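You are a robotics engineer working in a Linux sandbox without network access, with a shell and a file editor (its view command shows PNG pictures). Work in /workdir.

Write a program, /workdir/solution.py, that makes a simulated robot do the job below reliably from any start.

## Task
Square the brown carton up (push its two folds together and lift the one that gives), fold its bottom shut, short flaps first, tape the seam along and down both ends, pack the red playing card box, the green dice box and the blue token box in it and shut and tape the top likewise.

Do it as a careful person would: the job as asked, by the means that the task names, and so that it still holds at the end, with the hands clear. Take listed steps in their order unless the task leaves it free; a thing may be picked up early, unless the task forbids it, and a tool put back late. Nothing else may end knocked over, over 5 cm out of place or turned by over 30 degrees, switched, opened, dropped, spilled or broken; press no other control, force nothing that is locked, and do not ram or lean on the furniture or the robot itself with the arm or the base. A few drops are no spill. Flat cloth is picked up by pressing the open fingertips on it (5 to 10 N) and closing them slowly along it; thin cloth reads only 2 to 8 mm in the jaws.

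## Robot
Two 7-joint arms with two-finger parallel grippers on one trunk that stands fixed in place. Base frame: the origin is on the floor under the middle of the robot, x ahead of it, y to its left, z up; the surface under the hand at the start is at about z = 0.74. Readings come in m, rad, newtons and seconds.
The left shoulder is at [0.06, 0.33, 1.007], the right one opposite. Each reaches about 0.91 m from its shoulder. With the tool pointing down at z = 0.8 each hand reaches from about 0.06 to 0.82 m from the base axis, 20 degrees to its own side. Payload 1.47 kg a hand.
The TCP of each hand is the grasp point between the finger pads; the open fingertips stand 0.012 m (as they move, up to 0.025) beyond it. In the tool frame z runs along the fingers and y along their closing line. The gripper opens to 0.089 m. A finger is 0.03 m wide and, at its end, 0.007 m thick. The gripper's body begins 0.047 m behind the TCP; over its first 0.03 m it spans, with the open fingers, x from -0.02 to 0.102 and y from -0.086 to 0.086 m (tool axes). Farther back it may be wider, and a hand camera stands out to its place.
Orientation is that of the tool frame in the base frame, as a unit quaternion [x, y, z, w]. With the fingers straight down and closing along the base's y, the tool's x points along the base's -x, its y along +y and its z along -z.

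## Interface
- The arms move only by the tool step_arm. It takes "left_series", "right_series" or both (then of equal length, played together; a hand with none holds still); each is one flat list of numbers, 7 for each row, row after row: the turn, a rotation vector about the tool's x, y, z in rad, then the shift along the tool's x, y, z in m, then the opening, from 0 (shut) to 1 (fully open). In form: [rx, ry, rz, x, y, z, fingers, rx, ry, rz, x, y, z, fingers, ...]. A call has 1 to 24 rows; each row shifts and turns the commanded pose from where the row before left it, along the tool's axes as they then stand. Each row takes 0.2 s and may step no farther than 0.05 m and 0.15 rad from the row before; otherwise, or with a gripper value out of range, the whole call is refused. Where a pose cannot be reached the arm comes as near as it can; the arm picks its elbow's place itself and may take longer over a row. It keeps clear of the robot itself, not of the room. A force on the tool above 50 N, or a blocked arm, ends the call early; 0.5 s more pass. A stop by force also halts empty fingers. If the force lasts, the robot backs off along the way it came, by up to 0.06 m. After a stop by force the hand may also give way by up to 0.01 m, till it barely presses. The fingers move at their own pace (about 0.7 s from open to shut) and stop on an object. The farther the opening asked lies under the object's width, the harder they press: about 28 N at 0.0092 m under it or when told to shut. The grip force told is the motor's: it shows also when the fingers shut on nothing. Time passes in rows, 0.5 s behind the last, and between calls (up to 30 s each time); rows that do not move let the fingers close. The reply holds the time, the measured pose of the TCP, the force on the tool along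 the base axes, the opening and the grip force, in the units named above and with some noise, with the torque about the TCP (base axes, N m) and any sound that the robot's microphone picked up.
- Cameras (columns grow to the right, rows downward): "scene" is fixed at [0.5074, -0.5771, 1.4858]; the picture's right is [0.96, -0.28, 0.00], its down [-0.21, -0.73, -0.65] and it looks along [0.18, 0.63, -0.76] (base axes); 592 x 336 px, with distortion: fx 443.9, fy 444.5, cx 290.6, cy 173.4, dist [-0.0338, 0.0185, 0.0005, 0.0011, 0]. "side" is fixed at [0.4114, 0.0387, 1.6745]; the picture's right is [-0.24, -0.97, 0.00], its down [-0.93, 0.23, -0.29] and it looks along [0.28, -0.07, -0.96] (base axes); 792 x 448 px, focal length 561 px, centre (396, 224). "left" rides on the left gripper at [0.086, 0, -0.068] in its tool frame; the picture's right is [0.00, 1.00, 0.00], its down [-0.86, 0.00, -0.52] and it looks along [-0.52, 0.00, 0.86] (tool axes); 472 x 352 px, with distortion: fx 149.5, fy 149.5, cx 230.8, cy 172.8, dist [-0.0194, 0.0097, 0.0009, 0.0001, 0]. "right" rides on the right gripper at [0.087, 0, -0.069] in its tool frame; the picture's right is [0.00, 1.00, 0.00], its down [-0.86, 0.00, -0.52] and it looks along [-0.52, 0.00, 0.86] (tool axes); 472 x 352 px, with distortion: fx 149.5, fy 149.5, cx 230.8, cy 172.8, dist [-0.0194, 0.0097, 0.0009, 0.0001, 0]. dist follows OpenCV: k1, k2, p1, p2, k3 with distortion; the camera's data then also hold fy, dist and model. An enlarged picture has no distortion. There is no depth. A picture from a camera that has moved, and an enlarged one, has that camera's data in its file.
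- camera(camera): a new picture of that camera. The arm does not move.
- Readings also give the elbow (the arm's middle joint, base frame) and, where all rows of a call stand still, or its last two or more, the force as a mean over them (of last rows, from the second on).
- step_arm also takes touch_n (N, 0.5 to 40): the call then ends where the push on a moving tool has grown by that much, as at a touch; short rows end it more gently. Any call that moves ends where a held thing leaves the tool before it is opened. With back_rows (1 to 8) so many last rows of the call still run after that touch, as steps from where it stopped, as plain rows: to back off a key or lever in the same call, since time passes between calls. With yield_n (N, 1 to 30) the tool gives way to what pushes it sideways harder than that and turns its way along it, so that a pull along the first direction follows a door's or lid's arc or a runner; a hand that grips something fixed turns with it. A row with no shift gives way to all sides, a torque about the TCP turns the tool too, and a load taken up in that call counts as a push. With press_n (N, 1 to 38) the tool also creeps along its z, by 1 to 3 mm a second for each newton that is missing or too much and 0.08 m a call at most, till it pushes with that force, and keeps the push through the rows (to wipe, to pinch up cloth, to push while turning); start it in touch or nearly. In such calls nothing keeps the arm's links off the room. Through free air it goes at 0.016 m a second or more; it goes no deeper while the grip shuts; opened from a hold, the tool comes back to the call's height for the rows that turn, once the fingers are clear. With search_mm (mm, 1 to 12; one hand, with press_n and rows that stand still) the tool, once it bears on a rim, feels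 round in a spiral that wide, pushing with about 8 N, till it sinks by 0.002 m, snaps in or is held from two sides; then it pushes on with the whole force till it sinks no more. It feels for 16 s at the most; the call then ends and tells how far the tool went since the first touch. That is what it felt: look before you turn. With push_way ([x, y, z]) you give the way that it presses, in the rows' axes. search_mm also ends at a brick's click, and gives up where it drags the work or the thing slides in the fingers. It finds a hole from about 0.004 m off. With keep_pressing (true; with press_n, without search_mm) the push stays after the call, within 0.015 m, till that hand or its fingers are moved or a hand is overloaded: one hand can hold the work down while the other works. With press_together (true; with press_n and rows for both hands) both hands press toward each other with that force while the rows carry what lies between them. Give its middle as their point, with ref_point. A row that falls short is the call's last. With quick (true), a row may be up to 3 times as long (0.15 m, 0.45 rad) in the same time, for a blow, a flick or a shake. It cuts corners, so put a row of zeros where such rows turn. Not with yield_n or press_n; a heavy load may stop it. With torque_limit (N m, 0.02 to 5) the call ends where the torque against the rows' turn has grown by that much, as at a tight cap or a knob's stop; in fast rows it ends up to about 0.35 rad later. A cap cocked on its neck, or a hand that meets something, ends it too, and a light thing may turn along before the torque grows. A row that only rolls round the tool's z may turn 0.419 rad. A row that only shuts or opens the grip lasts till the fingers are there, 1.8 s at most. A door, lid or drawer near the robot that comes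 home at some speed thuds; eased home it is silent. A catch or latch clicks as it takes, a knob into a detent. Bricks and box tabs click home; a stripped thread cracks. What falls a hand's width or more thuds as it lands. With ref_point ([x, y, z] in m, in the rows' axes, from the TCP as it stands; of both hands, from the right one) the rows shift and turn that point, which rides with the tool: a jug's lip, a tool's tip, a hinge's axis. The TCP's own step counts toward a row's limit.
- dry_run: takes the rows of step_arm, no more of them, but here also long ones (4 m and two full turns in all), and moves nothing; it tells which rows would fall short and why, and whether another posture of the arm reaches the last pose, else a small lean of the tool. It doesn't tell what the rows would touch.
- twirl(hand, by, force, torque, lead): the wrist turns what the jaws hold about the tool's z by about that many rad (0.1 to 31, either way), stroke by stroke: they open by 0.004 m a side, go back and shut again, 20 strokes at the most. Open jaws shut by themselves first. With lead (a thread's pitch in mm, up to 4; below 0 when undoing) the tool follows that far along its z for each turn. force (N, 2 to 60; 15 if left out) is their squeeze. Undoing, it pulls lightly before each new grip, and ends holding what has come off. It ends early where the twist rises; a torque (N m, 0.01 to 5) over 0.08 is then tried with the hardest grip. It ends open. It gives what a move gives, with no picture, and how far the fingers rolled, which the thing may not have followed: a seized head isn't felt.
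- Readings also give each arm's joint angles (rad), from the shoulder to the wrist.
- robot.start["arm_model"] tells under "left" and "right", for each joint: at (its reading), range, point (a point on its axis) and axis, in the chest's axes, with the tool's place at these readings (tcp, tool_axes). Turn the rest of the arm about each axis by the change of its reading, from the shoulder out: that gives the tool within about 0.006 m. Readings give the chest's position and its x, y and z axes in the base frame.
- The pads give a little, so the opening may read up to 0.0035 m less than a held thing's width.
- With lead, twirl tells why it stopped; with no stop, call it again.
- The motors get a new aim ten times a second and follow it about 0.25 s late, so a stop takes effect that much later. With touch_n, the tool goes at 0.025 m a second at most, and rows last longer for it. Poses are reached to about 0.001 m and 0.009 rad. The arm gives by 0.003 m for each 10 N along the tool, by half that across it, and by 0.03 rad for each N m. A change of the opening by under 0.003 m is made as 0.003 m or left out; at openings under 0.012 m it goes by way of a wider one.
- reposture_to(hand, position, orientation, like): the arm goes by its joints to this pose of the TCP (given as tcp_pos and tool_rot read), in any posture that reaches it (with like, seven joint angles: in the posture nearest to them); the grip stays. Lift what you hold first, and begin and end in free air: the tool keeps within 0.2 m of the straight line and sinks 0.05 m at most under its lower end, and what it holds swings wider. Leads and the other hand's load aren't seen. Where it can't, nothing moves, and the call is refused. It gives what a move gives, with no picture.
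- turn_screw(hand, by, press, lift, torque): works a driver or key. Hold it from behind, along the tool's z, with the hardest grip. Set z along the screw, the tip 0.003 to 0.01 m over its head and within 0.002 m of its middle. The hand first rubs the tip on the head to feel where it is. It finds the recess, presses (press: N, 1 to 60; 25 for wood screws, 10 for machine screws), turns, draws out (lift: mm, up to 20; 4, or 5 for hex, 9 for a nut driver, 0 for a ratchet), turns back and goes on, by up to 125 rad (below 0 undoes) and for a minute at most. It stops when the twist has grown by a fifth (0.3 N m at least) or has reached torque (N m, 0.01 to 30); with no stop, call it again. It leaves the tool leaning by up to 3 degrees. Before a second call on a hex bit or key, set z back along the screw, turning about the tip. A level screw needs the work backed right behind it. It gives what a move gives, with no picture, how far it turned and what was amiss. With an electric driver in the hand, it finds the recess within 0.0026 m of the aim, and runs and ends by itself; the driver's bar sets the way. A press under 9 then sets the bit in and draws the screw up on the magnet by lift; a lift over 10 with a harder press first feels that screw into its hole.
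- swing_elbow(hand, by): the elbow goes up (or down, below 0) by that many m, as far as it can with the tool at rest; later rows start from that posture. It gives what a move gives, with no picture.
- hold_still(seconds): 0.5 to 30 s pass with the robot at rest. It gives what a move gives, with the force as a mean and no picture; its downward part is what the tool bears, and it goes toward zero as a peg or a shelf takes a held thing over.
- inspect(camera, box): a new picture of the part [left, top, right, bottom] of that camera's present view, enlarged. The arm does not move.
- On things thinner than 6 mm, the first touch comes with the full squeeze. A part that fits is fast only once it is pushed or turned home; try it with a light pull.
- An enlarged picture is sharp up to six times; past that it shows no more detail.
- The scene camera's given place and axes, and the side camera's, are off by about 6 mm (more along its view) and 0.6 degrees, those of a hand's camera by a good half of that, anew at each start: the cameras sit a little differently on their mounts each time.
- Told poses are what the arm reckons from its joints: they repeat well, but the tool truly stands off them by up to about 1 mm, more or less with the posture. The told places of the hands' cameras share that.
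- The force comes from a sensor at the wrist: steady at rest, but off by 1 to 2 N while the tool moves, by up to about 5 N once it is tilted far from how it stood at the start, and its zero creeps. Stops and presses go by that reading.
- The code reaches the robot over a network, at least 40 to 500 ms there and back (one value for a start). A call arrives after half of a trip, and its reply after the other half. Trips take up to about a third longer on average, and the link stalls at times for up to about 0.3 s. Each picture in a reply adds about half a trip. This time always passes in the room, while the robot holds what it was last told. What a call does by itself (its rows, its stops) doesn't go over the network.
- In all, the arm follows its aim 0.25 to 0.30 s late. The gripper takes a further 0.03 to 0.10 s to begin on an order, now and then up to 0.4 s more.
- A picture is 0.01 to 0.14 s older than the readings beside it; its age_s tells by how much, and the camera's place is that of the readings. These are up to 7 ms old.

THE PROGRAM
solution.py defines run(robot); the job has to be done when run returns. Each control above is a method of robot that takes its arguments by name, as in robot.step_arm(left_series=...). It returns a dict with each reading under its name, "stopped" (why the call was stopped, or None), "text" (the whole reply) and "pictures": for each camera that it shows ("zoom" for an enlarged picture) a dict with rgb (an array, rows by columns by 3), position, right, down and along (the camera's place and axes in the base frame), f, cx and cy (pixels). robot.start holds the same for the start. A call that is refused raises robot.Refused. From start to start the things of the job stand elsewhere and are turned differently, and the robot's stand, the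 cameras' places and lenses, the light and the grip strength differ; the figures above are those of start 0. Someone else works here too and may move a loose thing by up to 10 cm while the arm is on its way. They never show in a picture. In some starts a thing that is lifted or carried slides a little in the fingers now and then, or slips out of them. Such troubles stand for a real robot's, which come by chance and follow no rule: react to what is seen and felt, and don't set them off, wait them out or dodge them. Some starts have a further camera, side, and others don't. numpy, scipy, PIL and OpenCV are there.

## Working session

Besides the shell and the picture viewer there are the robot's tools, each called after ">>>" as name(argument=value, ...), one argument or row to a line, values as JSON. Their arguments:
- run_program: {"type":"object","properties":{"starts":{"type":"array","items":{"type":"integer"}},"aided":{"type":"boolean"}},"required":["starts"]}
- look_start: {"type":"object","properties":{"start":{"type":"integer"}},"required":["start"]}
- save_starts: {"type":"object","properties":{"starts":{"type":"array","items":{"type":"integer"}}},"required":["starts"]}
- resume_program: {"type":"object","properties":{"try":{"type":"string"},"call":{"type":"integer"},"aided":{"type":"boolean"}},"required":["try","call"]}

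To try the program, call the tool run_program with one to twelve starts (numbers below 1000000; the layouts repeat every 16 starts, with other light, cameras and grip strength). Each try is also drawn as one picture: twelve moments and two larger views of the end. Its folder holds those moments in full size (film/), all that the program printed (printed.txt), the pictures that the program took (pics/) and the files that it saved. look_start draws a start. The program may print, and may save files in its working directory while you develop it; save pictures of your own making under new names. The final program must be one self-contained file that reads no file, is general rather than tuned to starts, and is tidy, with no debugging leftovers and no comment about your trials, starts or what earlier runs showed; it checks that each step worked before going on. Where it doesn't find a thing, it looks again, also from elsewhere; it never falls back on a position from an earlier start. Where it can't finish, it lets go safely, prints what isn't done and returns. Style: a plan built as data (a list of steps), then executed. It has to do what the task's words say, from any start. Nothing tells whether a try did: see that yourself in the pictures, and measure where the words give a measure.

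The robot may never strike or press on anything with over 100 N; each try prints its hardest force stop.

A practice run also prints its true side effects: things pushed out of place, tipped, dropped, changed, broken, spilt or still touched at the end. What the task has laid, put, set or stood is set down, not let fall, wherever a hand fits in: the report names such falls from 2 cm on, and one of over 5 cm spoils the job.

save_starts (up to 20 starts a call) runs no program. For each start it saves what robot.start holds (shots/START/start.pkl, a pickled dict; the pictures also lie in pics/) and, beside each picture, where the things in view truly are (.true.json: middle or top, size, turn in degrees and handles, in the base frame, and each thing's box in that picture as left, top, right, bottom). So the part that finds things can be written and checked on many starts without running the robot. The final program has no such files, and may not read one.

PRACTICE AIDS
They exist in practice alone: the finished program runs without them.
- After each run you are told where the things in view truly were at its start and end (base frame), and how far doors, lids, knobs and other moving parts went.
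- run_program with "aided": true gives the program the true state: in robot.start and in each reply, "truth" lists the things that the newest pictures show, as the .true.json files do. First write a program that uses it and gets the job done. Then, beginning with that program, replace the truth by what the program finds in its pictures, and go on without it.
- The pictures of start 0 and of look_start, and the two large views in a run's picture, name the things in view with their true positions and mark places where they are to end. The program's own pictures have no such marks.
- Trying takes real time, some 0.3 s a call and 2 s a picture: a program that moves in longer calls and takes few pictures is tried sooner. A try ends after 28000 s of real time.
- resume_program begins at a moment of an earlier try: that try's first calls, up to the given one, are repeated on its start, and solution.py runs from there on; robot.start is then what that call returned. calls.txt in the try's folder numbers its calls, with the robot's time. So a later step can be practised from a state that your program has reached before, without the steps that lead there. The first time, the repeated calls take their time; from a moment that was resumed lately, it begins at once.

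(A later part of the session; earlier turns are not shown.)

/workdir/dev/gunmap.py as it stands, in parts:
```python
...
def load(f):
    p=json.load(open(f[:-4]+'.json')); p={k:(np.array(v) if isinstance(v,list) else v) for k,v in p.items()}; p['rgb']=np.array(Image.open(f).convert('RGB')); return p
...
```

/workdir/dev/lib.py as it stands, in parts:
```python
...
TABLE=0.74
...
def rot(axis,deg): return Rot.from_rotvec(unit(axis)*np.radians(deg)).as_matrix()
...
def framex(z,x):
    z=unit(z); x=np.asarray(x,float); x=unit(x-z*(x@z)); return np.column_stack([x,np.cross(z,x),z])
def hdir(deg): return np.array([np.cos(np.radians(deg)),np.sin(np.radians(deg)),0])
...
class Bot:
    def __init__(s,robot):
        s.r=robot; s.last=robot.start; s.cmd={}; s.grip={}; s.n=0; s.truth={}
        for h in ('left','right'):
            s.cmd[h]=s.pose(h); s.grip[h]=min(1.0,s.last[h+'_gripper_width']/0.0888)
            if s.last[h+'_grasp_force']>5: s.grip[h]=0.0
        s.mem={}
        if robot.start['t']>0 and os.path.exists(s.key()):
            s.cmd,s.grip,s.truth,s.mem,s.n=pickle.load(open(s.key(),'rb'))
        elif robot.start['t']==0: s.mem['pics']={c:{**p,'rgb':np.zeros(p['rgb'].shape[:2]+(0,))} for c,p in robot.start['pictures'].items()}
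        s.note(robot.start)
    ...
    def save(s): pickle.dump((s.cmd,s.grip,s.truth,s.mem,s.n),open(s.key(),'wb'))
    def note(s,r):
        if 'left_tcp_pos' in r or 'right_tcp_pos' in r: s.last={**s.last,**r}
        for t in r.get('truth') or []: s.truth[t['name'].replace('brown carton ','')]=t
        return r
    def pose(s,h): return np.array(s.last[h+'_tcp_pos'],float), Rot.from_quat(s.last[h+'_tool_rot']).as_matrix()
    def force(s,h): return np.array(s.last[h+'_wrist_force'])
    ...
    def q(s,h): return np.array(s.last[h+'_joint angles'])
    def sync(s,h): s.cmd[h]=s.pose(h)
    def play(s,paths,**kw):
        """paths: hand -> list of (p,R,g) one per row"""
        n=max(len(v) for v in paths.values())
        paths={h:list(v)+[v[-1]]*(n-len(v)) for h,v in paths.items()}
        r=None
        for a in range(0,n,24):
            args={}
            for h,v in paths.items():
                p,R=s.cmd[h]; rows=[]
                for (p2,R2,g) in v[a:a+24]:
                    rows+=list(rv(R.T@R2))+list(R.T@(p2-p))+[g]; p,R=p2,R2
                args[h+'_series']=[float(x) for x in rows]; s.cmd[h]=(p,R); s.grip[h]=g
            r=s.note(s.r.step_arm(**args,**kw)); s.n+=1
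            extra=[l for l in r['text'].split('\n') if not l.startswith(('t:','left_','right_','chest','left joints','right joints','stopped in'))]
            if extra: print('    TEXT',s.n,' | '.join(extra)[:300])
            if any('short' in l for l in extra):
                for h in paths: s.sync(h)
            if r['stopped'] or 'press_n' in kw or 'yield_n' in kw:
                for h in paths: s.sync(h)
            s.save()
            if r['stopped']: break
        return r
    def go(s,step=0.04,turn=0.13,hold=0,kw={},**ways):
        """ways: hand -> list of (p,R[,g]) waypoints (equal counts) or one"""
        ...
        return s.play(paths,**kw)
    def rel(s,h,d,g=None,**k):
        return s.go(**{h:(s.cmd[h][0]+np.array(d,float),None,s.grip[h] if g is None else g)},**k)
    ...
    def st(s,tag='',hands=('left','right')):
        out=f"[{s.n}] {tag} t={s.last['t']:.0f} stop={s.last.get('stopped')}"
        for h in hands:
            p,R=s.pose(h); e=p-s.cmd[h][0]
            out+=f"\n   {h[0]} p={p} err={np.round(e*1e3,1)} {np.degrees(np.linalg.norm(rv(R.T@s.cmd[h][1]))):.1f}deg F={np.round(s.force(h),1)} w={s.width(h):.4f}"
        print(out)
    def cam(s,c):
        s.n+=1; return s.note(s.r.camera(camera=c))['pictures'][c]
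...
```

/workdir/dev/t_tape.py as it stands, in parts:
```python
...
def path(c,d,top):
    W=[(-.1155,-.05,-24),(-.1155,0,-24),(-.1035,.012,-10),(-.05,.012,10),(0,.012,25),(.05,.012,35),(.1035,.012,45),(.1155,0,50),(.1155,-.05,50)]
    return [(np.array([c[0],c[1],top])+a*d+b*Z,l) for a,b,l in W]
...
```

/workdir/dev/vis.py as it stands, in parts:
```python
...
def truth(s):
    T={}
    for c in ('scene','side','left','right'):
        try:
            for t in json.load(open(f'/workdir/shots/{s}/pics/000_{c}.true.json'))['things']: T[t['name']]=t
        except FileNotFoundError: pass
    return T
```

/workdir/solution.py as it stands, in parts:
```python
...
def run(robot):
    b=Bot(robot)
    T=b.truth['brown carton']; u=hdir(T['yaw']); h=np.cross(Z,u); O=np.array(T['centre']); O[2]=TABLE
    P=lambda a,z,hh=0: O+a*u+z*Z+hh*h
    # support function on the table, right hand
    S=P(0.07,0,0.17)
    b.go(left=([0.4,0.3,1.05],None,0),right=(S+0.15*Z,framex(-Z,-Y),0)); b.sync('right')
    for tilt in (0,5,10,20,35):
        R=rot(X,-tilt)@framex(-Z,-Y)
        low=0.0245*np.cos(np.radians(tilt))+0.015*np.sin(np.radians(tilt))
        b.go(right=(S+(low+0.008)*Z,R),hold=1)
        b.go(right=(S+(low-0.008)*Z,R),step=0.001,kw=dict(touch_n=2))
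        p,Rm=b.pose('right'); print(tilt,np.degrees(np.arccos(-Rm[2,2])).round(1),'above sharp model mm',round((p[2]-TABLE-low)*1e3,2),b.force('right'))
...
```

>>> run_program(
  starts=[9],
  aided=true,
)

```text
start 9: the program crashed; ended at 62 s after 16 calls; force stops 0; side effects: none; picture: runs/020_start9/film.png
truly, at the start (base frame, m): brown carton middle [0.554, -0.09, 0.742], turned -97.0 degrees; red playing card box middle [0.437, 0.085, 0.75], turned 177.0 degrees; brown carton inside top [0.515, -0.085, 0.813], turned -97.0 degrees; green dice box middle [0.586, 0.078, 0.758], turned -167.0 degrees; blue token box middle [0.704, 0.138, 0.756], turned 75.0 degrees; brown carton back wall middle [0.536, -0.229, 0.751], turned to 178.0 degrees (shut 90.0, open 0.0); brown carton back bottom flap middle [0.455, -0.219, 0.751], turned to 0.0 degrees (shut 90.0, open 0.0); brown carton back top flap middle [0.616, -0.24, 0.751], turned to 0.0 degrees (shut 90.0, open 0.0); brown carton right top flap middle [0.609, -0.269, 0.744], turned to -0.0 degrees (shut 90.0, open 0.0); brown carton left wall middle [0.558, -0.06, 0.748], turned to 2.0 degrees (shut 90.0, open 0.0); brown carton front bottom flap middle [0.473, -0.08, 0.742], turned to 0.0 degrees (shut 90.0, open 0.0); brown carton front top flap middle [0.635, -0.101, 0.742], turned to 0.0 degrees (shut 90.0, open 0.0); brown carton left bottom flap middle [0.481, -0.05, 0.748], turned to 0.0 degrees (shut 90.0, open 0.0); brown carton left top flap middle [0.635, -0.07, 0.748], turned to 0.0 degrees (shut 90.0, open 0.0); red tape gun middle [0.72, -0.455, 0.769], turned -10.0 degrees; valve spool middle [0.561, -0.615, 0.764], turned -87.0 degrees
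truly, at the end (base frame, m): brown carton middle [0.554, -0.09, 0.742], turned -97.0 degrees; red playing card box middle [0.437, 0.085, 0.75], turned 177.0 degrees; brown carton inside top [0.515, -0.085, 0.813], turned -97.0 degrees; green dice box middle [0.586, 0.078, 0.758], turned -167.0 degrees; blue token box middle [0.704, 0.138, 0.756], turned 75.0 degrees; brown carton right top flap middle [0.609, -0.269, 0.744], turned to -0.0 degrees (shut 90.0, open 0.0); brown carton back top flap middle [0.616, -0.24, 0.751], turned to 0.0 degrees (shut 90.0, open 0.0); red tape gun middle [0.72, -0.455, 0.769], turned -10.0 degrees; brown carton right wall middle [0.532, -0.259, 0.744], turned to 2.0 degrees (shut 90.0, open 0.0); brown carton back wall middle [0.536, -0.229, 0.751], turned to 178.0 degrees (shut 90.0, open 0.0); brown carton right bottom flap middle [0.455, -0.249, 0.744], turned to -0.0 degrees (shut 90.0, open 0.0); brown carton back bottom flap middle [0.455, -0.219, 0.751], turned to 0.0 degrees (shut 90.0, open 0.0); faucet lever middle [0.708, -0.606, 0.771], turned -87.0 degrees; brown carton front top flap middle [0.635, -0.101, 0.742], turned to 0.0 degrees (shut 90.0, open 0.0); valve spool middle [0.561, -0.615, 0.764], turned -87.0 degrees; brown carton left top flap middle [0.635, -0.07, 0.748], turned to 0.0 degrees (shut 90.0, open 0.0)
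truly, parts that move: brown carton back wall turns from 90 (shut) to 0 (open) degrees: 178 at the start, 178 to 178 on the way, 178 at the end; brown carton back bottom flap turns from 90 (shut) to 0 (open) degrees: 0 at the start, 0 to 0 on the way, 0 at the end; brown carton back top flap turns from 90 (shut) to 0 (open) degrees: 0 at the start, 0 to 0 on the way, 0 at the end; brown carton right top flap turns from 90 (shut) to 0 (open) degrees: -0 at the start, -0 to -0 on the way, -0 at the end; brown carton left wall turns from 90 (shut) to 0 (open) degrees: 2 at the start, 2 to 2 on the way, 2 at the end; brown carton front bottom flap turns from 90 (shut) to 0 (open) degrees: 0 at the start, 0 to 0 on the way, 0 at the end; brown carton front top flap turns from 90 (shut) to 0 (open) degrees: 0 at the start, 0 to 0 on the way, 0 at the end; brown carton left bottom flap turns from 90 (shut) to 0 (open) degrees: 0 at the start, 0 to 0 on the way, 0 at the end
    TEXT 1 right hand out of reach, approached as far as the arm can: row 7 (row 7: joint 7 at its end (1 is at the shoulder); short by 0.004 m and 0.035 rad)
    TEXT 2 right hand out of reach, approached as far as the arm can: row 1 (row 1: joint 7 at its end (1 is at the shoulder); short by 0.03 m and 0.122 rad)
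0 9.3 above sharp model mm 1.5 [0.3 0.1 0.5]
    TEXT 13 right hand out of reach, approached as far as the arm can: row 1 (row 1: joint 7 at its end (1 is at the shoulder); short by 0.023 m and 0.122 rad)
    TEXT 15 right hand out of reach, approached as far as the arm can: row 24 (row 24: joint 7 at its end (1 is at the shoulder); short by 0.003 m and 0.017 rad)
Traceback (most recent call last):
  File "solution.py", line 14, in run
    b.go(right=(S+(low-0.008)*Z,R),step=0.001,kw=dict(touch_n=2))
    ~~~~^^^^^^^^^^^^^^^^^^^^^^^^^^^^^^^^^^^^^^^^^^^^^^^^^^^^^^^^^
  File "/workdir/dev/lib.py", line 74, in go
    return s.play(paths,**kw)
           ~~~~~~^^^^^^^^^^^^
  File "/workdir/dev/lib.py", line 50, in play
    r=s.note(s.r.step_arm(**args,**kw)); s.n+=1
             ~~~~~~~~~~~~^^^^^^^^^^^^^
Refused: row 1 steps farther than a row can; nothing moved
```

```bash
cd /workdir; python3 - <<'E'
s=open('dev/lib.py').read()
s=s.replace("""            if any('short' in l for l in extra):
                for h in paths: s.sync(h)
""","""            s.short=any('short' in l for l in extra)
            if s.short:
                for h in paths: s.sync(h)
""").replace("            if r['stopped']: break\n","            if r['stopped'] or s.short: break\n")
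s=s.replace("    def rel(s,h","""    def repost(s,h,p,R,like=None):
        kw={} if like is None else dict(like=[float(x) for x in like])
        r=s.note(s.r.reposture_to(hand=h,position=[float(x) for x in p],orientation=[float(x) for x in Rot.from_matrix(R).as_quat()],**kw)); s.n+=1
        s.cmd[h]=(np.array(p,float),R); s.save(); return r
    def ready(s):
        for h,k in(('left',1),('right',-1)): s.repost(h,[0.42,0.25*k,1.05],framex(-Z,X),[0.3,-0.2,0,2,0,1.3,0])
    def rel(s,h""")
open('dev/lib.py','w').write(s)
s=open('solution.py').read()
s=s.replace("    # support","    b.ready(); b.st(); print(b.q('left'),b.q('right'))\n    # support")
open('solution.py','w').write(s)
E
```

```text
(no output)
```

>>> run_program(
  starts=[9],
  aided=true,
)

```text
start 9: the program ran to its end; ended at 55 s after 27 calls; force stops 0; side effects: prize carton is still touched; prize carton right is still touched; prize carton left is still touched; picture: runs/021_start9/film.png
truly, at the start (base frame, m): brown carton middle [0.554, -0.09, 0.742], turned -97.0 degrees; red playing card box middle [0.437, 0.085, 0.75], turned 177.0 degrees; brown carton inside top [0.515, -0.085, 0.813], turned -97.0 degrees; green dice box middle [0.586, 0.078, 0.758], turned -167.0 degrees; blue token box middle [0.704, 0.138, 0.756], turned 75.0 degrees; brown carton back wall middle [0.536, -0.229, 0.751], turned to 178.0 degrees (shut 90.0, open 0.0); brown carton back bottom flap middle [0.455, -0.219, 0.751], turned to 0.0 degrees (shut 90.0, open 0.0); brown carton back top flap middle [0.616, -0.24, 0.751], turned to 0.0 degrees (shut 90.0, open 0.0); brown carton right top flap middle [0.609, -0.269, 0.744], turned to -0.0 degrees (shut 90.0, open 0.0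); brown carton left wall middle [0.558, -0.06, 0.748], turned to 2.0 degrees (shut 90.0, open 0.0); brown carton front bottom flap middle [0.473, -0.08, 0.742], turned to 0.0 degrees (shut 90.0, open 0.0); brown carton front top flap middle [0.635, -0.101, 0.742], turned to 0.0 degrees (shut 90.0, open 0.0); brown carton left bottom flap middle [0.481, -0.05, 0.748], turned to 0.0 degrees (shut 90.0, open 0.0); brown carton left top flap middle [0.635, -0.07, 0.748], turned to 0.0 degrees (shut 90.0, open 0.0); red tape gun middle [0.72, -0.455, 0.769], turned -10.0 degrees; valve spool middle [0.561, -0.615, 0.764], turned -87.0 degrees
truly, at the end (base frame, m): brown carton middle [0.557, -0.093, 0.742], turned -98.0 degrees; red playing card box middle [0.437, 0.085, 0.75], turned 177.0 degrees; brown carton inside top [0.518, -0.087, 0.813], turned -98.0 degrees; green dice box middle [0.594, 0.067, 0.767], turned 166.0 degrees; blue token box middle [0.704, 0.138, 0.756], turned 75.0 degrees; brown carton left wall middle [0.562, -0.062, 0.756], turned to 8.6 degrees (shut 90.0, open 0.0); brown carton right wall middle [0.534, -0.261, 0.752], turned to 8.6 degrees (shut 90.0, open 0.0); brown carton left bottom flap middle [0.485, -0.051, 0.756], turned to -0.0 degrees (shut 90.0, open 0.0); brown carton left top flap middle [0.638, -0.073, 0.756], turned to -0.0 degrees (shut 90.0, open 0.0); brown carton back wall middle [0.538, -0.23, 0.767], turned to 171.4 degrees (shut 90.0, open 0.0); brown carton right top flap middle [0.61, -0.271, 0.752], turned to -0.0 degrees (shut 90.0, open 0.0); brown carton right bottom flap middle [0.457, -0.25, 0.752], turned to -0.0 degrees (shut 90.0, open 0.0); brown carton front bottom flap middle [0.477, -0.081, 0.742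], turned to 0.0 degrees (shut 90.0, open 0.0); brown carton back top flap middle [0.619, -0.241, 0.767], turned to -0.0 degrees (shut 90.0, open 0.0); brown carton back bottom flap middle [0.457, -0.218, 0.767], turned to -0.0 degrees (shut 90.0, open 0.0); brown carton front top flap middle [0.638, -0.104, 0.742], turned to 0.0 degrees (shut 90.0, open 0.0)
truly, parts that move: brown carton back wall turns from 90 (shut) to 0 (open) degrees: 178 at the start, 171.4 to 178 on the way, 171.4 at the end; brown carton back bottom flap turns from 90 (shut) to 0 (open) degrees: 0 at the start, 0 to 0 on the way, -0 at the end; brown carton back top flap turns from 90 (shut) to 0 (open) degrees: 0 at the start, 0 to 0 on the way, -0 at the end; brown carton right top flap turns from 90 (shut) to 0 (open) degrees: -0 at the start, -0 to -0 on the way, -0 at the end; brown carton left wall turns from 90 (shut) to 0 (open) degrees: 2 at the start, 2 to 8.6 on the way, 8.6 at the end; brown carton front bottom flap turns from 90 (shut) to 0 (open) degrees: 0 at the start, 0 to 0 on the way, 0 at the end; brown carton front top flap turns from 90 (shut) to 0 (open) degrees: 0 at the start, 0 to 0 on the way, 0 at the end; brown carton left bottom flap turns from 90 (shut) to 0 (open) degrees: 0 at the start, 0 to 0 on the way, -0 at the end
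[2]  t=8 stop=None
   l p=[0.4202 0.25   1.0501] err=[0.2 0.  0.1] 0.3deg F=[-0.5 -0.2 -0.4] w=0.0888
   r p=[ 0.4202 -0.25    1.0497] err=[ 0.2  0.  -0.3] 0.2deg F=[ 0.1  0.1 -0.1] w=0.0888
[ 0.168 -0.377  0.044  2.176  0.014  1.339  0.202] [ 0.171 -0.377  0.038  2.176  0.016  1.339  0.204]
solution.py:16: RuntimeWarning: invalid value encountered in arccos
  p,Rm=b.pose('right'); print(tilt,np.degrees(np.arccos(-Rm[2,2])).round(1),'above sharp model mm',round((p[2]-TABLE-low)*1e3,2),b.force('right'))
0 nan above sharp model mm 0.3 [0.  0.1 0.5]
5 4.9 above sharp model mm 0.09 [-0.2  0.3  0.4]
10 10.2 above sharp model mm 0.27 [-0.1  0.6  0.1]
20 19.8 above sharp model mm 0.05 [-0.5  0.7  0.1]
35 34.8 above sharp model mm -0.07 [-0.9  0.8  0.4]
[ 0.351  0.513  0.18   1.728 -0.033  0.88   1.972] [ 0.164  0.155 -0.253  2.246  0.157  0.745  1.489]
down [-0.2  0. ] [-0.1 -0.3] [-105.3    2.2    4.8] [250.2   6.7   7.8] 2.0 0.0 0 
grip [-9.6  2.1] [8.6 0.2] [-98.    2.1   4.2] [241.3   5.7   7.3] 2.0 0.002 0 
lift [-9.7  2. ] [ 8.4 -0.2] [-98.2   2.1   4.2] [240.8  20.2   7.4] 2.0 0.002 2 
0.012 [-15.8   3.3] [14.7  0.2] [-97.9   2.1   4.1] [240.8  20.8   7. ] 2.0 0.002 3 
0.016 [-20.4   5.2] [19.3  0.4] [-97.6   2.    3.9] [241.   20.8   6.8] 2.0 0.002 3 
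0.02 [-25.1   4.8] [23.9  1.6] [-97.2   1.9   3.6] [240.4  21.7   6.6] 8.6 0.003 0
```

```bash
cd /workdir
cat > solution.py <<'E'
import sys,time; sys.path.insert(0,'/workdir/dev')
from lib import *
def run(robot):
    b=Bot(robot)
    b.ready()
    def cart():
        T=b.truth['brown carton']; u=hdir(T['yaw']); O=np.array(T['centre']); O[2]=TABLE; return O,u,np.cross(Z,u)
    O,u,h=cart()
    P=lambda a,z,hh=0: O+a*u+z*Z+hh*h
    def sh(tag):
        t=b.truth['brown carton']; print(tag,b.pose('right')[0],b.force('right'),b.last['right_torque'],b.truth['left wall']['now'],t['centre'],t['yaw'],t['tilt'])
    R=framex(-Z,h)
    b.go(right=(P(0.03,0.04),R,1)); b.sync('right')
    b.go(right=(P(0.03,0.01),R,1),step=0.002,kw=dict(touch_n=2)); sh('touch')
    for i in range(3): b.rel('right',-0.002*Z,hold=2); sh('press')
    for i in range(3): b.rel('right',0.015*u,step=0.005); sh('drag')
    b.go(right=(None,rot(Z,10)@b.cmd['right'][1]),turn=0.04); sh('twist')
    b.go(right=(None,rot(Z,10)@b.cmd['right'][1]),turn=0.04); sh('twist')
    b.go(right=(None,rot(Z,-12)@b.cmd['right'][1]),turn=0.04); sh('twist')
    b.rel('right',0.1*Z); sh('up')
    O,u,h=cart()
    def tool(tilt,sgn): return framex(-Z*np.cos(np.radians(tilt))-sgn*u*np.sin(np.radians(tilt)),sgn*u)
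    def at(pt,R): return (pt-R@np.array([-0.015,0,0.0245]),R,0)
    def corner(hd):
        p,R=b.pose(hd); c=p+R@np.array([-0.015,0,0.0245])-O
        return np.round([c@u*1e3,c[2]*1e3,np.degrees(np.arcsin(-R[2,0]))],1)
    def show(tag):
        f=lambda hd:np.round([b.force(hd)@u,b.force(hd)[2]],1)
        t=b.truth['brown carton']
        print(b.n,tag,f('left'),f('right'),corner('left'),corner('right'),b.truth['left wall']['now'],round((np.array(t['centre'])-O)@u,3),t['tilt'],(b.last['stopped'] or '')[:60])
    b.go(left=at(P(-0.11,0.08),tool(4,-1)),right=at(P(0.255,0.08),tool(4,1)))
    b.sync('left'); b.sync('right')
    tl,tr,zl,zr=5,8,0.002,0.006
    RL=tool(tl,-1); RR=tool(tr,1)
    b.go(left=at(P(-0.106,zl),RL),right=at(P(0.25,zr),RR),step=0.008,hold=1); show('down')
    b.go(left=at(P(-0.1+0.008,zl),RL),right=at(P(0.24-0.006,zr),RR),step=0.003); show('grip')
    zr+=0.015
    b.go(right=at(P(0.24-0.006,zr),RR),step=0.003); show('lift')
    for d in (0.012,0.016,0.02,0.024,0.028):
        b.go(left=at(P(-0.1+d*1.2,zl),RL),right=at(P(0.24-d*0.9,zr),RR),step=0.003,hold=3); show(d)
        if b.truth['left wall']['now']>4 or b.last['stopped']: break
    else: return
    b.mem['O']=(O,u,h); b.save()
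    for a,d,tl,tr,dz in ((9,.014,5,8,0),(15,0.009,5,8,0),(22,0.005,5,8,0),(30,0.004,5,6,0),(45,0.003,5,4,-.001),(60,0.003,12,2,-.001),(75,0.003,20,0,-.002),(90,0.003,28,0,-.003)):
        a1=np.radians(a)
        b.go(left=at(P(-0.1+d*1.2,0.03*np.sin(np.radians(tl))-0.0006*(tl<6)+0.001*(tl>6)),tool(tl,-1)),right=at(P(0.1+0.14*np.cos(a1)-d*0.9,0.0015+dz+0.14*np.sin(a1)),tool(tr,1)),step=0.008,turn=0.05); show(a)
    b.cam('scene')
E
```

```text
(no output)
```

>>> run_program(
  starts=[9],
  aided=true,
)

```text
start 9: the program ran to its end; ended at 54 s after 30 calls; force stops 0; side effects: prize carton right is still touched; prize carton left is still touched; picture: runs/022_start9/film.png
truly, at the start (base frame, m): brown carton middle [0.554, -0.09, 0.742], turned -97.0 degrees; red playing card box middle [0.437, 0.085, 0.75], turned 177.0 degrees; brown carton inside top [0.515, -0.085, 0.813], turned -97.0 degrees; green dice box middle [0.586, 0.078, 0.758], turned -167.0 degrees; blue token box middle [0.704, 0.138, 0.756], turned 75.0 degrees; brown carton back wall middle [0.536, -0.229, 0.751], turned to 178.0 degrees (shut 90.0, open 0.0); brown carton back bottom flap middle [0.455, -0.219, 0.751], turned to 0.0 degrees (shut 90.0, open 0.0); brown carton back top flap middle [0.616, -0.24, 0.751], turned to 0.0 degrees (shut 90.0, open 0.0); brown carton right top flap middle [0.609, -0.269, 0.744], turned to -0.0 degrees (shut 90.0, open 0.0); brown carton left wall middle [0.558, -0.06, 0.748], turned to 2.0 degrees (shut 90.0, open 0.0); brown carton front bottom flap middle [0.473, -0.08, 0.742], turned to 0.0 degrees (shut 90.0, open 0.0); brown carton front top flap middle [0.635, -0.101, 0.742], turned to 0.0 degrees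 (shut 90.0, open 0.0); brown carton left bottom flap middle [0.481, -0.05, 0.748], turned to 0.0 degrees (shut 90.0, open 0.0); brown carton left top flap middle [0.635, -0.07, 0.748], turned to 0.0 degrees (shut 90.0, open 0.0); red tape gun middle [0.72, -0.455, 0.769], turned -10.0 degrees; valve spool middle [0.561, -0.615, 0.764], turned -87.0 degrees
truly, at the end (base frame, m): brown carton middle [0.548, -0.127, 0.749], turned -95.0 degrees; red playing card box middle [0.437, 0.085, 0.75], turned 177.0 degrees; brown carton inside top [0.508, -0.129, 0.82], turned -95.0 degrees; green dice box middle [0.586, 0.078, 0.758], turned -167.0 degrees; blue token box middle [0.704, 0.138, 0.756], turned 75.0 degrees; brown carton left wall middle [0.558, -0.023, 0.827], turned to 96.8 degrees (shut 90.0, open 0.0); brown carton right wall middle [0.538, -0.225, 0.814], turned to 96.8 degrees (shut 90.0, open 0.0); brown carton left top flap middle [0.635, -0.03, 0.827], turned to -0.0 degrees (shut 90.0, open 0.0); brown carton left bottom flap middle [0.481, -0.016, 0.827], turned to -0.0 degrees (shut 90.0, open 0.0); brown carton back wall middle [0.548, -0.121, 0.892], turned to 83.2 degrees (shut 90.0, open 0.0); brown carton right bottom flap middle [0.461, -0.218, 0.813], turned to -0.0 degrees (shut 90.0, open 0.0); brown carton right top flap middle [0.616, -0.233, 0.813], turned to -0.0 degrees (shut 90.0, open 0.0); brown carton back bottom flap middle [0.467, -0.113, 0.892], turned to -0.0 degrees (shut 90.0, open 0.0); brown carton back top flap middle [0.629, -0.128, 0.892], turned to -0.0 degrees (shut 90.0, open 0.0); brown carton front top flap middle [0.629, -0.135, 0.749], turned to 0.0 degrees (shut 90.0, open 0.0); brown carton front bottom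 flap middle [0.467, -0.12, 0.749], turned to 0.0 degrees (shut 90.0, open 0.0)
truly, parts that move: brown carton back wall turns from 90 (shut) to 0 (open) degrees: 178 at the start, 83.2 to 178 on the way, 83.2 at the end; brown carton back bottom flap turns from 90 (shut) to 0 (open) degrees: 0 at the start, 0 to 0 on the way, -0 at the end; brown carton back top flap turns from 90 (shut) to 0 (open) degrees: 0 at the start, 0 to 0 on the way, -0 at the end; brown carton right top flap turns from 90 (shut) to 0 (open) degrees: -0 at the start, -0 to -0 on the way, -0 at the end; brown carton left wall turns from 90 (shut) to 0 (open) degrees: 2 at the start, 2 to 96.8 on the way, 96.8 at the end; brown carton front bottom flap turns from 90 (shut) to 0 (open) degrees: 0 at the start, 0 to 0 on the way, 0 at the end; brown carton front top flap turns from 90 (shut) to 0 (open) degrees: 0 at the start, 0 to 0 on the way, 0 at the end; brown carton left bottom flap turns from 90 (shut) to 0 (open) degrees: 0 at the start, 0 to 0 on the way, -0 at the end
touch [ 0.5503 -0.1197  0.7649] [0.  0.  0.3] [-0.03, 0.02, -0.01] 2.0 [0.554, -0.09, 0.742] -97.0 0
press [ 0.5504 -0.1196  0.7646] [-1.  -0.3  3.4] [-0.15, 0.05, -0.03] 2.0 [0.554, -0.09, 0.742] -97.0 0
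press [ 0.5505 -0.1201  0.7638] [-2.7 -1.   6.5] [-0.34, 0.08, -0.08] 2.0 [0.554, -0.09, 0.742] -97.0 0
press [ 0.5511 -0.121   0.7632] [-3.3 -1.7  8.3] [-0.41, 0.08, -0.11] 2.0 [0.555, -0.09, 0.742] -98.0 0
drag [ 0.5496 -0.132   0.7625] [-0.2  2.7  5.7] [0.1, -0.01, -0.03] 2.0 [0.554, -0.097, 0.742] -97.0 0
drag [ 0.5485 -0.147   0.7623] [0.2 2.8 4.9] [0.09, 0.0, 0.0] 2.0 [0.553, -0.111, 0.742] -97.0 0
drag [ 0.5462 -0.1616  0.7625] [0.1 2.8 5.5] [0.13, -0.01, 0.02] 2.0 [0.551, -0.124, 0.742] -97.0 0
twist [ 0.5468 -0.1635  0.7627] [1.  0.8 6. ] [0.05, 0.08, -0.18] 2.0 [0.549, -0.125, 0.742] -96.0 0
twist [ 0.5468 -0.1635  0.763 ] [1.1 1.  5.7] [-0.03, 0.1, -0.17] 2.0 [0.548, -0.125, 0.742] -96.0 0
twist [ 0.5474 -0.1643  0.7628] [ 1.1 -0.7  5.7] [-0.1, 0.04, 0.17] 2.0 [0.548, -0.125, 0.742] -96.0 0
up [ 0.5444 -0.1646  0.8588] [-0.1 -0.5 -0.3] [0.04, -0.01, -0.02] 2.0 [0.547, -0.126, 0.742] -96.0 0
16 down [0.1 0.2] [-0.  -0.2] [-106.5    2.5    5.1] [250.3   5.5   7.6] 2.0 0.0 0 
17 grip [-8.2  2.3] [ 8.9 -0.1] [-98.9   2.3   4.6] [240.5   5.8   7.1] 2.0 0.001 0 
18 lift [-8.9  2.6] [ 7.6 -0.3] [-99.2   2.3   4.6] [239.8  20.5   7.2] 2.0 0.001 3 
19 0.012 [-16.1   4.9] [14.7  0.1] [-98.6   2.1   4.1] [240.2  20.6   6.8] 2.0 0.001 3 
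20 0.016 [-20.5   5.8] [19.2  0.2] [-98.4   2.3   3.8] [240.1  21.5   6.6] 2.0 0.001 3 
21 0.02 [-26.1   7.2] [24.5  1.5] [-98.4   2.3   3.4] [239.6  21.4   6.3] 8.5 0.002 0 
22 9 [-17.6   4. ] [18.3  1.1] [-98.8   2.2   3.9] [238.8  23.6   6.7] 9.5 0.001 0 
23 15 [-11.8   2.6] [11.9  0.7] [-99.6   2.1   4.3] [235.5  37.    7. ] 15.0 -0.0 0 
24 22 [-7.1  1.6] [7.7 0.5] [-100.7    2.     4.5] [230.   53.4   7.2] 22.0 -0.0 0 
25 30 [-6.5  1.7] [6.4 1.2] [-100.8    2.     4.5] [221.7  71.8   5.3] 30.4 -0.0 0 
26 45 [-5.6  1.6] [6.5 3.4] [-101.3    2.3    4.6] [199.9 100.9   3.7] 45.4 -0.0 0 
27 60 [-5.2 -0.9] [5.2 6.3] [-101.5    6.    11.8] [169.5 124.3   1.5] 62.3 -0.0 1 
28 75 [-5.  -1.2] [3.7 7.6] [-100.9   10.1   19.9] [134.6 138.6   0.1] 79.3 -0.0 3 
29 90 [-3.8 -1.3] [1.  6.4] [-99.3  14.   27.7] [ 96.6 143.3   0.2] 96.8 0.001 4
```

```bash
cd /workdir
cat > solution.py <<'E'
import sys,time; sys.path.insert(0,'/workdir/dev')
from lib import *
def run(robot):
    b=Bot(robot)
    O,u,h=b.mem['O']
    P=lambda a,z,hh=0: O+a*u+z*Z+hh*h
    def tool(tilt,sgn): return framex(-Z*np.cos(np.radians(tilt))-sgn*u*np.sin(np.radians(tilt)),sgn*u)
    def at(pt,R): return (pt-R@np.array([-0.015,0,0.0245]),R,0)
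    def corner(hd):
        p,R=b.pose(hd); c=p+R@np.array([-0.015,0,0.0245])-O
        return np.round([c@u*1e3,c[2]*1e3,np.degrees(np.arcsin(-R[2,0]))],1)
    def show(tag):
        f=lambda hd:np.round([b.force(hd)@u,b.force(hd)[2]],1)
        t=b.truth['brown carton']
        print(b.n,tag,f('left'),f('right'),corner('left'),corner('right'),b.truth['left wall']['now'],round((np.array(t['centre'])-O)@u,3),t['tilt'],(b.last['stopped'] or '')[:60])
    b.rel('right',-0.002*Z); show('press')
    b.go(left=[at(P(-0.11,0.016),tool(28,-1)),at(P(-0.17,0.10),tool(28,-1)),at(P(-0.22,0.2),tool(10,-1))],step=0.02); show('left away')
    def arc(a,dz,d=0.002):
        a1=np.radians(a); return at(P(0.1+0.14*np.cos(a1)-d,0.0015+dz+0.14*np.sin(a1)),tool(0,1))
    for a,dz in ((100,-.003),(110,-.001),(120,0)):
        b.go(right=arc(a,dz),step=0.008); show(a)
    for a,dz in ((110,0),(100,0.001),(90,0.004),(80,.012)):
        b.go(right=arc(a,dz),step=0.008); show(a)
    b.rel('right',0.04*Z+0.02*u); show('off')
    robot.hold_still(seconds=10); b.cam('scene'); show('rest')
E
```

```text
(no output)
```

>>> resume_program(
  try="022_start9",
  call=29,
  aided=true,
)

```text
start 9: the program crashed; ended at 54 s after 0 calls; force stops 0; side effects: prize carton right is still touched; prize carton left is still touched; picture: runs/023_start9/film.png
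truly, at the start (base frame, m): brown carton middle [0.554, -0.09, 0.742], turned -97.0 degrees; red playing card box middle [0.437, 0.085, 0.75], turned 177.0 degrees; brown carton inside top [0.515, -0.085, 0.813], turned -97.0 degrees; green dice box middle [0.586, 0.078, 0.758], turned -167.0 degrees; blue token box middle [0.704, 0.138, 0.756], turned 75.0 degrees; brown carton back wall middle [0.536, -0.229, 0.751], turned to 178.0 degrees (shut 90.0, open 0.0); brown carton back bottom flap middle [0.455, -0.219, 0.751], turned to 0.0 degrees (shut 90.0, open 0.0); brown carton back top flap middle [0.616, -0.24, 0.751], turned to 0.0 degrees (shut 90.0, open 0.0); brown carton right top flap middle [0.609, -0.269, 0.744], turned to -0.0 degrees (shut 90.0, open 0.0); brown carton left wall middle [0.558, -0.06, 0.748], turned to 2.0 degrees (shut 90.0, open 0.0); brown carton front bottom flap middle [0.473, -0.08, 0.742], turned to 0.0 degrees (shut 90.0, open 0.0); brown carton front top flap middle [0.635, -0.101, 0.742], turned to 0.0 degrees (shut 90.0, open 0.0); brown carton left bottom flap middle [0.481, -0.05, 0.748], turned to 0.0 degrees (shut 90.0, open 0.0); brown carton left top flap middle [0.635, -0.07, 0.748], turned to 0.0 degrees (shut 90.0, open 0.0); red tape gun middle [0.72, -0.455, 0.769], turned -10.0 degrees; valve spool middle [0.561, -0.615, 0.764], turned -87.0 degrees
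truly, at the end (base frame, m): brown carton middle [0.548, -0.127, 0.749], turned -95.0 degrees; red playing card box middle [0.437, 0.085, 0.75], turned 177.0 degrees; brown carton inside top [0.508, -0.129, 0.82], turned -95.0 degrees; green dice box middle [0.586, 0.078, 0.758], turned -167.0 degrees; blue token box middle [0.704, 0.138, 0.756], turned 75.0 degrees; brown carton left wall middle [0.558, -0.023, 0.827], turned to 96.8 degrees (shut 90.0, open 0.0); brown carton right wall middle [0.538, -0.225, 0.814], turned to 96.8 degrees (shut 90.0, open 0.0); brown carton left top flap middle [0.635, -0.03, 0.827], turned to -0.0 degrees (shut 90.0, open 0.0); brown carton left bottom flap middle [0.481, -0.016, 0.827], turned to -0.0 degrees (shut 90.0, open 0.0); brown carton back wall middle [0.548, -0.121, 0.892], turned to 83.2 degrees (shut 90.0, open 0.0); brown carton right bottom flap middle [0.461, -0.218, 0.813], turned to -0.0 degrees (shut 90.0, open 0.0); brown carton right top flap middle [0.616, -0.233, 0.813], turned to -0.0 degrees (shut 90.0, open 0.0); brown carton back bottom flap middle [0.468, -0.113, 0.892], turned to -0.0 degrees (shut 90.0, open 0.0); brown carton back top flap middle [0.629, -0.128, 0.892], turned to -0.0 degrees (shut 90.0, open 0.0); brown carton front top flap middle [0.629, -0.135, 0.749], turned to 0.0 degrees (shut 90.0, open 0.0); brown carton front bottom flap middle [0.467, -0.12, 0.749], turned to 0.0 degrees (shut 90.0, open 0.0)
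truly, parts that move: brown carton back wall turns from 90 (shut) to 0 (open) degrees: 178 at the start, 83.2 to 178 on the way, 83.2 at the end; brown carton back bottom flap turns from 90 (shut) to 0 (open) degrees: 0 at the start, 0 to 0 on the way, -0 at the end; brown carton back top flap turns from 90 (shut) to 0 (open) degrees: 0 at the start, 0 to 0 on the way, -0 at the end; brown carton right top flap turns from 90 (shut) to 0 (open) degrees: -0 at the start, -0 to -0 on the way, -0 at the end; brown carton left wall turns from 90 (shut) to 0 (open) degrees: 2 at the start, 2 to 96.8 on the way, 96.8 at the end; brown carton front bottom flap turns from 90 (shut) to 0 (open) degrees: 0 at the start, 0 to 0 on the way, 0 at the end; brown carton front top flap turns from 90 (shut) to 0 (open) degrees: 0 at the start, 0 to 0 on the way, 0 at the end; brown carton left bottom flap turns from 90 (shut) to 0 (open) degrees: 0 at the start, 0 to 0 on the way, -0 at the end
Traceback (most recent call last):
  File "solution.py", line 5, in run
    O,u,h=b.mem['O']
          ~~~~~^^^^^
KeyError: 'O'
```

```bash
cd /workdir; ls -lt dev/st | head -4; ls runs/022_start9 runs/023_start9; python3 - <<'E'
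s=open('dev/lib.py').read()
s=s.replace("""        if robot.start['t']>0 and os.path.exists(s.key()):
            s.cmd,s.grip,s.truth,s.mem,s.n=pickle.load(open(s.key(),'rb'))
""","""        if robot.start['t']>0:
            v=s.sig(); fs=sorted(os.listdir('/workdir/dev/st'),key=lambda f:-os.path.getmtime('/workdir/dev/st/'+f))
            d=[(np.abs((np.array(f.split('_'),float)-v)*[0.002,1,1,1,1,1,1]).max(),f) for f in fs if f.count('_')==6]
            d=[x for x in d if x[0]<0.002]
            if d: s.cmd,s.grip,s.truth,s.mem,s.n=pickle.load(open('/workdir/dev/st/'+min(d,key=lambda x:round(x[0],3))[1],'rb'))
            else: print('NO STATE',v)
""")
import re
s=re.sub(r"    def key\(s\):.*\n","""    def sig(s): return np.r_[s.last['t'],s.last['left_tcp_pos'],s.last['right_tcp_pos']]
    def key(s): return '/workdir/dev/st/'+'_'.join('%.4f'%x for x in s.sig())
""",s)
open('dev/lib.py','w').write(s)
E
python3 - <<'E'
import os,pickle,sys
sys.path.insert(0,'/workdir/dev')
fs=sorted(os.listdir('/workdir/dev/st'),key=lambda f:-os.path.getmtime('/workdir/dev/st/'+f))
for f in fs[:2]:
    c=pickle.load(open('/workdir/dev/st/'+f,'rb')); print(f,c[0]['left'][0],c[4],c[3].keys())
E
tail -3 runs/022_start9/calls.txt
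```

```text
total 852
-rw-r--r-- 1 agent agent 5682 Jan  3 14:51 4818064026f5643ffae069fafc134581
-rw-r--r-- 1 agent agent 5682 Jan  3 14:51 bc01793063563adb53de94a008298854
-rw-r--r-- 1 agent agent 5682 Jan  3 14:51 5a98b517cca053493a46dd021f29bcc4
runs/022_start9:
calls.txt
film
film.png
pics
printed.txt
solution.py

runs/023_start9:
calls.txt
film
film.png
printed.txt
solution.py
4818064026f5643ffae069fafc134581 [ 0.55966323 -0.00551738  0.76967429] 29 dict_keys(['pics', 'O'])
bc01793063563adb53de94a008298854 [ 0.55942581 -0.00777633  0.76915277] 28 dict_keys(['pics', 'O'])
28 52.0 s step_arm
29 53.7 s step_arm
30 53.9 s camera
```

```bash
cd /workdir; sed -i "s|    O,u,h=b.mem\['O'\]|    b.cmd,b.grip,b.truth,b.mem,b.n=pickle.load(open('/workdir/dev/st/4818064026f5643ffae069fafc134581','rb')); O,u,h=b.mem['O']; print(b.sig())|" solution.py
```

```text
(no output)
```

>>> resume_program(
  try="022_start9",
  call=29,
  aided=true,
)

```text
start 9: the program ran to its end; ended at 80 s after 12 calls; force stops 0; side effects: none; picture: runs/024_start9/film.png
truly, at the start (base frame, m): brown carton middle [0.554, -0.09, 0.742], turned -97.0 degrees; red playing card box middle [0.437, 0.085, 0.75], turned 177.0 degrees; brown carton inside top [0.515, -0.085, 0.813], turned -97.0 degrees; green dice box middle [0.586, 0.078, 0.758], turned -167.0 degrees; blue token box middle [0.704, 0.138, 0.756], turned 75.0 degrees; brown carton back wall middle [0.536, -0.229, 0.751], turned to 178.0 degrees (shut 90.0, open 0.0); brown carton back bottom flap middle [0.455, -0.219, 0.751], turned to 0.0 degrees (shut 90.0, open 0.0); brown carton back top flap middle [0.616, -0.24, 0.751], turned to 0.0 degrees (shut 90.0, open 0.0); brown carton right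 top flap middle [0.609, -0.269, 0.744], turned to -0.0 degrees (shut 90.0, open 0.0); brown carton left wall middle [0.558, -0.06, 0.748], turned to 2.0 degrees (shut 90.0, open 0.0); brown carton front bottom flap middle [0.473, -0.08, 0.742], turned to 0.0 degrees (shut 90.0, open 0.0); brown carton front top flap middle [0.635, -0.101, 0.742], turned to 0.0 degrees (shut 90.0, open 0.0); brown carton left bottom flap middle [0.481, -0.05, 0.748], turned to 0.0 degrees (shut 90.0, open 0.0); brown carton left top flap middle [0.635, -0.07, 0.748], turned to 0.0 degrees (shut 90.0, open 0.0); red tape gun middle [0.72, -0.455, 0.769], turned -10.0 degrees; valve spool middle [0.561, -0.615, 0.764], turned -87.0 degrees
truly, at the end (base frame, m): brown carton middle [0.548, -0.118, 0.742], turned -96.0 degrees; red playing card box middle [0.437, 0.085, 0.75], turned 177.0 degrees; green dice box middle [0.586, 0.078, 0.758], turned -167.0 degrees; blue token box middle [0.704, 0.138, 0.756], turned 75.0 degrees; brown carton back wall middle [0.542, -0.179, 0.872], turned to 115.7 degrees (shut 90.0, open 0.0); brown carton right wall middle [0.535, -0.25, 0.806], turned to 64.3 degrees (shut 90.0, open 0.0); brown carton back bottom flap middle [0.461, -0.171, 0.872], turned to 0.0 degrees (shut 90.0, open 0.0); brown carton back top flap middle [0.623, -0.187, 0.872], turned to 0.0 degrees (shut 90.0, open 0.0); brown carton right bottom flap middle [0.458, -0.242, 0.806], turned to -0.0 degrees (shut 90.0, open 0.0); brown carton right top flap middle [0.612, -0.257, 0.806], turned to -0.0 degrees (shut 90.0, open 0.0); brown carton left wall middle [0.555, -0.047, 0.808], turned to 64.3 degrees (shut 90.0, open 0.0); brown carton left bottom flap middle [0.478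, -0.04, 0.808], turned to -0.0 degrees (shut 90.0, open 0.0); brown carton left top flap middle [0.632, -0.055, 0.808], turned to -0.0 degrees (shut 90.0, open 0.0); brown carton front bottom flap middle [0.467, -0.11, 0.742], turned to 0.0 degrees (shut 90.0, open 0.0); brown carton front top flap middle [0.629, -0.126, 0.742], turned to 0.0 degrees (shut 90.0, open 0.0); red tape gun middle [0.72, -0.455, 0.769], turned -10.0 degrees
truly, parts that move: brown carton back wall turns from 90 (shut) to 0 (open) degrees: 178 at the start, 57.5 to 178 on the way, 115.7 at the end; brown carton back bottom flap turns from 90 (shut) to 0 (open) degrees: 0 at the start, 0 to 0 on the way, 0 at the end; brown carton back top flap turns from 90 (shut) to 0 (open) degrees: 0 at the start, 0 to 0 on the way, 0 at the end; brown carton right top flap turns from 90 (shut) to 0 (open) degrees: -0 at the start, -0 to -0 on the way, -0 at the end; brown carton left wall turns from 90 (shut) to 0 (open) degrees: 2 at the start, 2 to 122.5 on the way, 64.3 at the end; brown carton front bottom flap turns from 90 (shut) to 0 (open) degrees: 0 at the start, 0 to 0 on the way, 0 at the end; brown carton front top flap turns from 90 (shut) to 0 (open) degrees: 0 at the start, 0 to 0 on the way, 0 at the end; brown carton left bottom flap turns from 90 (shut) to 0 (open) degrees: 0 at the start, 0 to 0 on the way, -0 at the end
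NO STATE [53.7     0.5606 -0.0026  0.7686  0.5362 -0.2369  0.9078]
[53.7     0.5606 -0.0026  0.7686  0.5362 -0.2369  0.9078]
30 press [-3.9 -1.2] [0.9 9.4] [-99.4  13.9  27.7] [ 96.1 143.3   0.3] 97.0 0.001 4 
31 left away [ 0.  -0.4] [0.5 9. ] [-222.   200.    10.1] [ 95.7 143.1  -0.1] 93.1 0.001 0 
32 100 [-0.1 -0.2] [-0.1  6. ] [-221.5  200.2   10.2] [ 71.9 140.5  -0.1] 102.9 0.001 0 
33 110 [-0.2  0. ] [0.1 2.7] [-221.6  200.1   10.1] [ 49.2 134.1  -0.1] 112.5 0.001 0 
34 120 [-0.1 -0.1] [-0.5  2.5] [-221.6  200.1   10.1] [ 27.2 123.2  -0.3] 122.5 0.001 0 
35 110 [-0.1  0. ] [-1.   3.3] [-221.5  200.2   10.2] [ 48.8 133.8  -0.2] 112.7 0.001 0 
36 100 [-0.1  0.1] [-0.4  2.7] [-221.6  200.1   10.1] [ 73.2 140.8  -0.3] 102.3 0.001 0 
37 90 [-0.2  0.1] [0.1 0.1] [-221.6  200.1   10.1] [ 97.8 144.8  -0.4] 88.2 -0.006 0 
38 80 [-0.1  0.1] [-0.3 -0.3] [-221.6  200.1   10.1] [122.1 151.2  -0.4] 64.3 -0.008 0 
39 off [-0.1  0.1] [ 0.  -0.4] [-221.6  200.1   10.2] [142.5 191.2  -0.4] 64.3 -0.008 0 
40 rest [-0.1  0.1] [ 0.  -0.4] [-221.6  200.1   10.2] [142.5 191.2  -0.4] 64.3 -0.008 0
```

```bash
cd /workdir
python3 - <<'E'
s=open('solution.py').read()
s=s.replace("b.cmd,b.grip,b.truth,b.mem,b.n=pickle.load(open('/workdir/dev/st/4818064026f5643ffae069fafc134581','rb')); ","")
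s=s[:s.index("    b.rel('right',-0.002*Z)")]+'''    def arc(a,dz,d=0.002):
        a1=np.radians(a); return at(P(0.1+0.14*np.cos(a1)-d,0.0015+dz+0.14*np.sin(a1)),tool(0,1))
    def sweep(a0,a1,dz,d=0.002): b.go(right=[arc(a,dz,d) for a in np.linspace(a0,a1,int(abs(a1-a0)/5)+1)[1:]],step=0.013,hold=2); show(a1)
    sweep(120,135,0); sweep(135,145,0); sweep(145,130,0); sweep(130,110,0); sweep(110,100,0); sweep(100,90,0.001);  sweep(90,85,0.001)
    b.rel('right',0.01*Z,step=0.002); show('off')
    b.rel('right',0.02*Z); 
    th=np.radians(b.truth['left wall']['now']); T=b.truth['brown carton']; O=np.array(T['centre']); O[2]=TABLE
    if th<np.radians(76): return
    a=np.degrees(th)
    b.go(right=[arc(a,0.03,0.035),arc(a,0.008,0.035),arc(a,0.0,0.035)],step=0.006); show('on top')
    sweep(a,110,0,0.035); sweep(110,145,0.002,0.035); robot.hold_still(seconds=10); sweep(145,110,0.002,0.035); sweep(110,90,0.002,0.035)
    b.rel('right',0.01*Z,step=0.002); show('off')
    robot.hold_still(seconds=10); b.cam('scene'); show('rest')
'''
open('solution.py','w').write(s)
E
```

```text
(no output)
```

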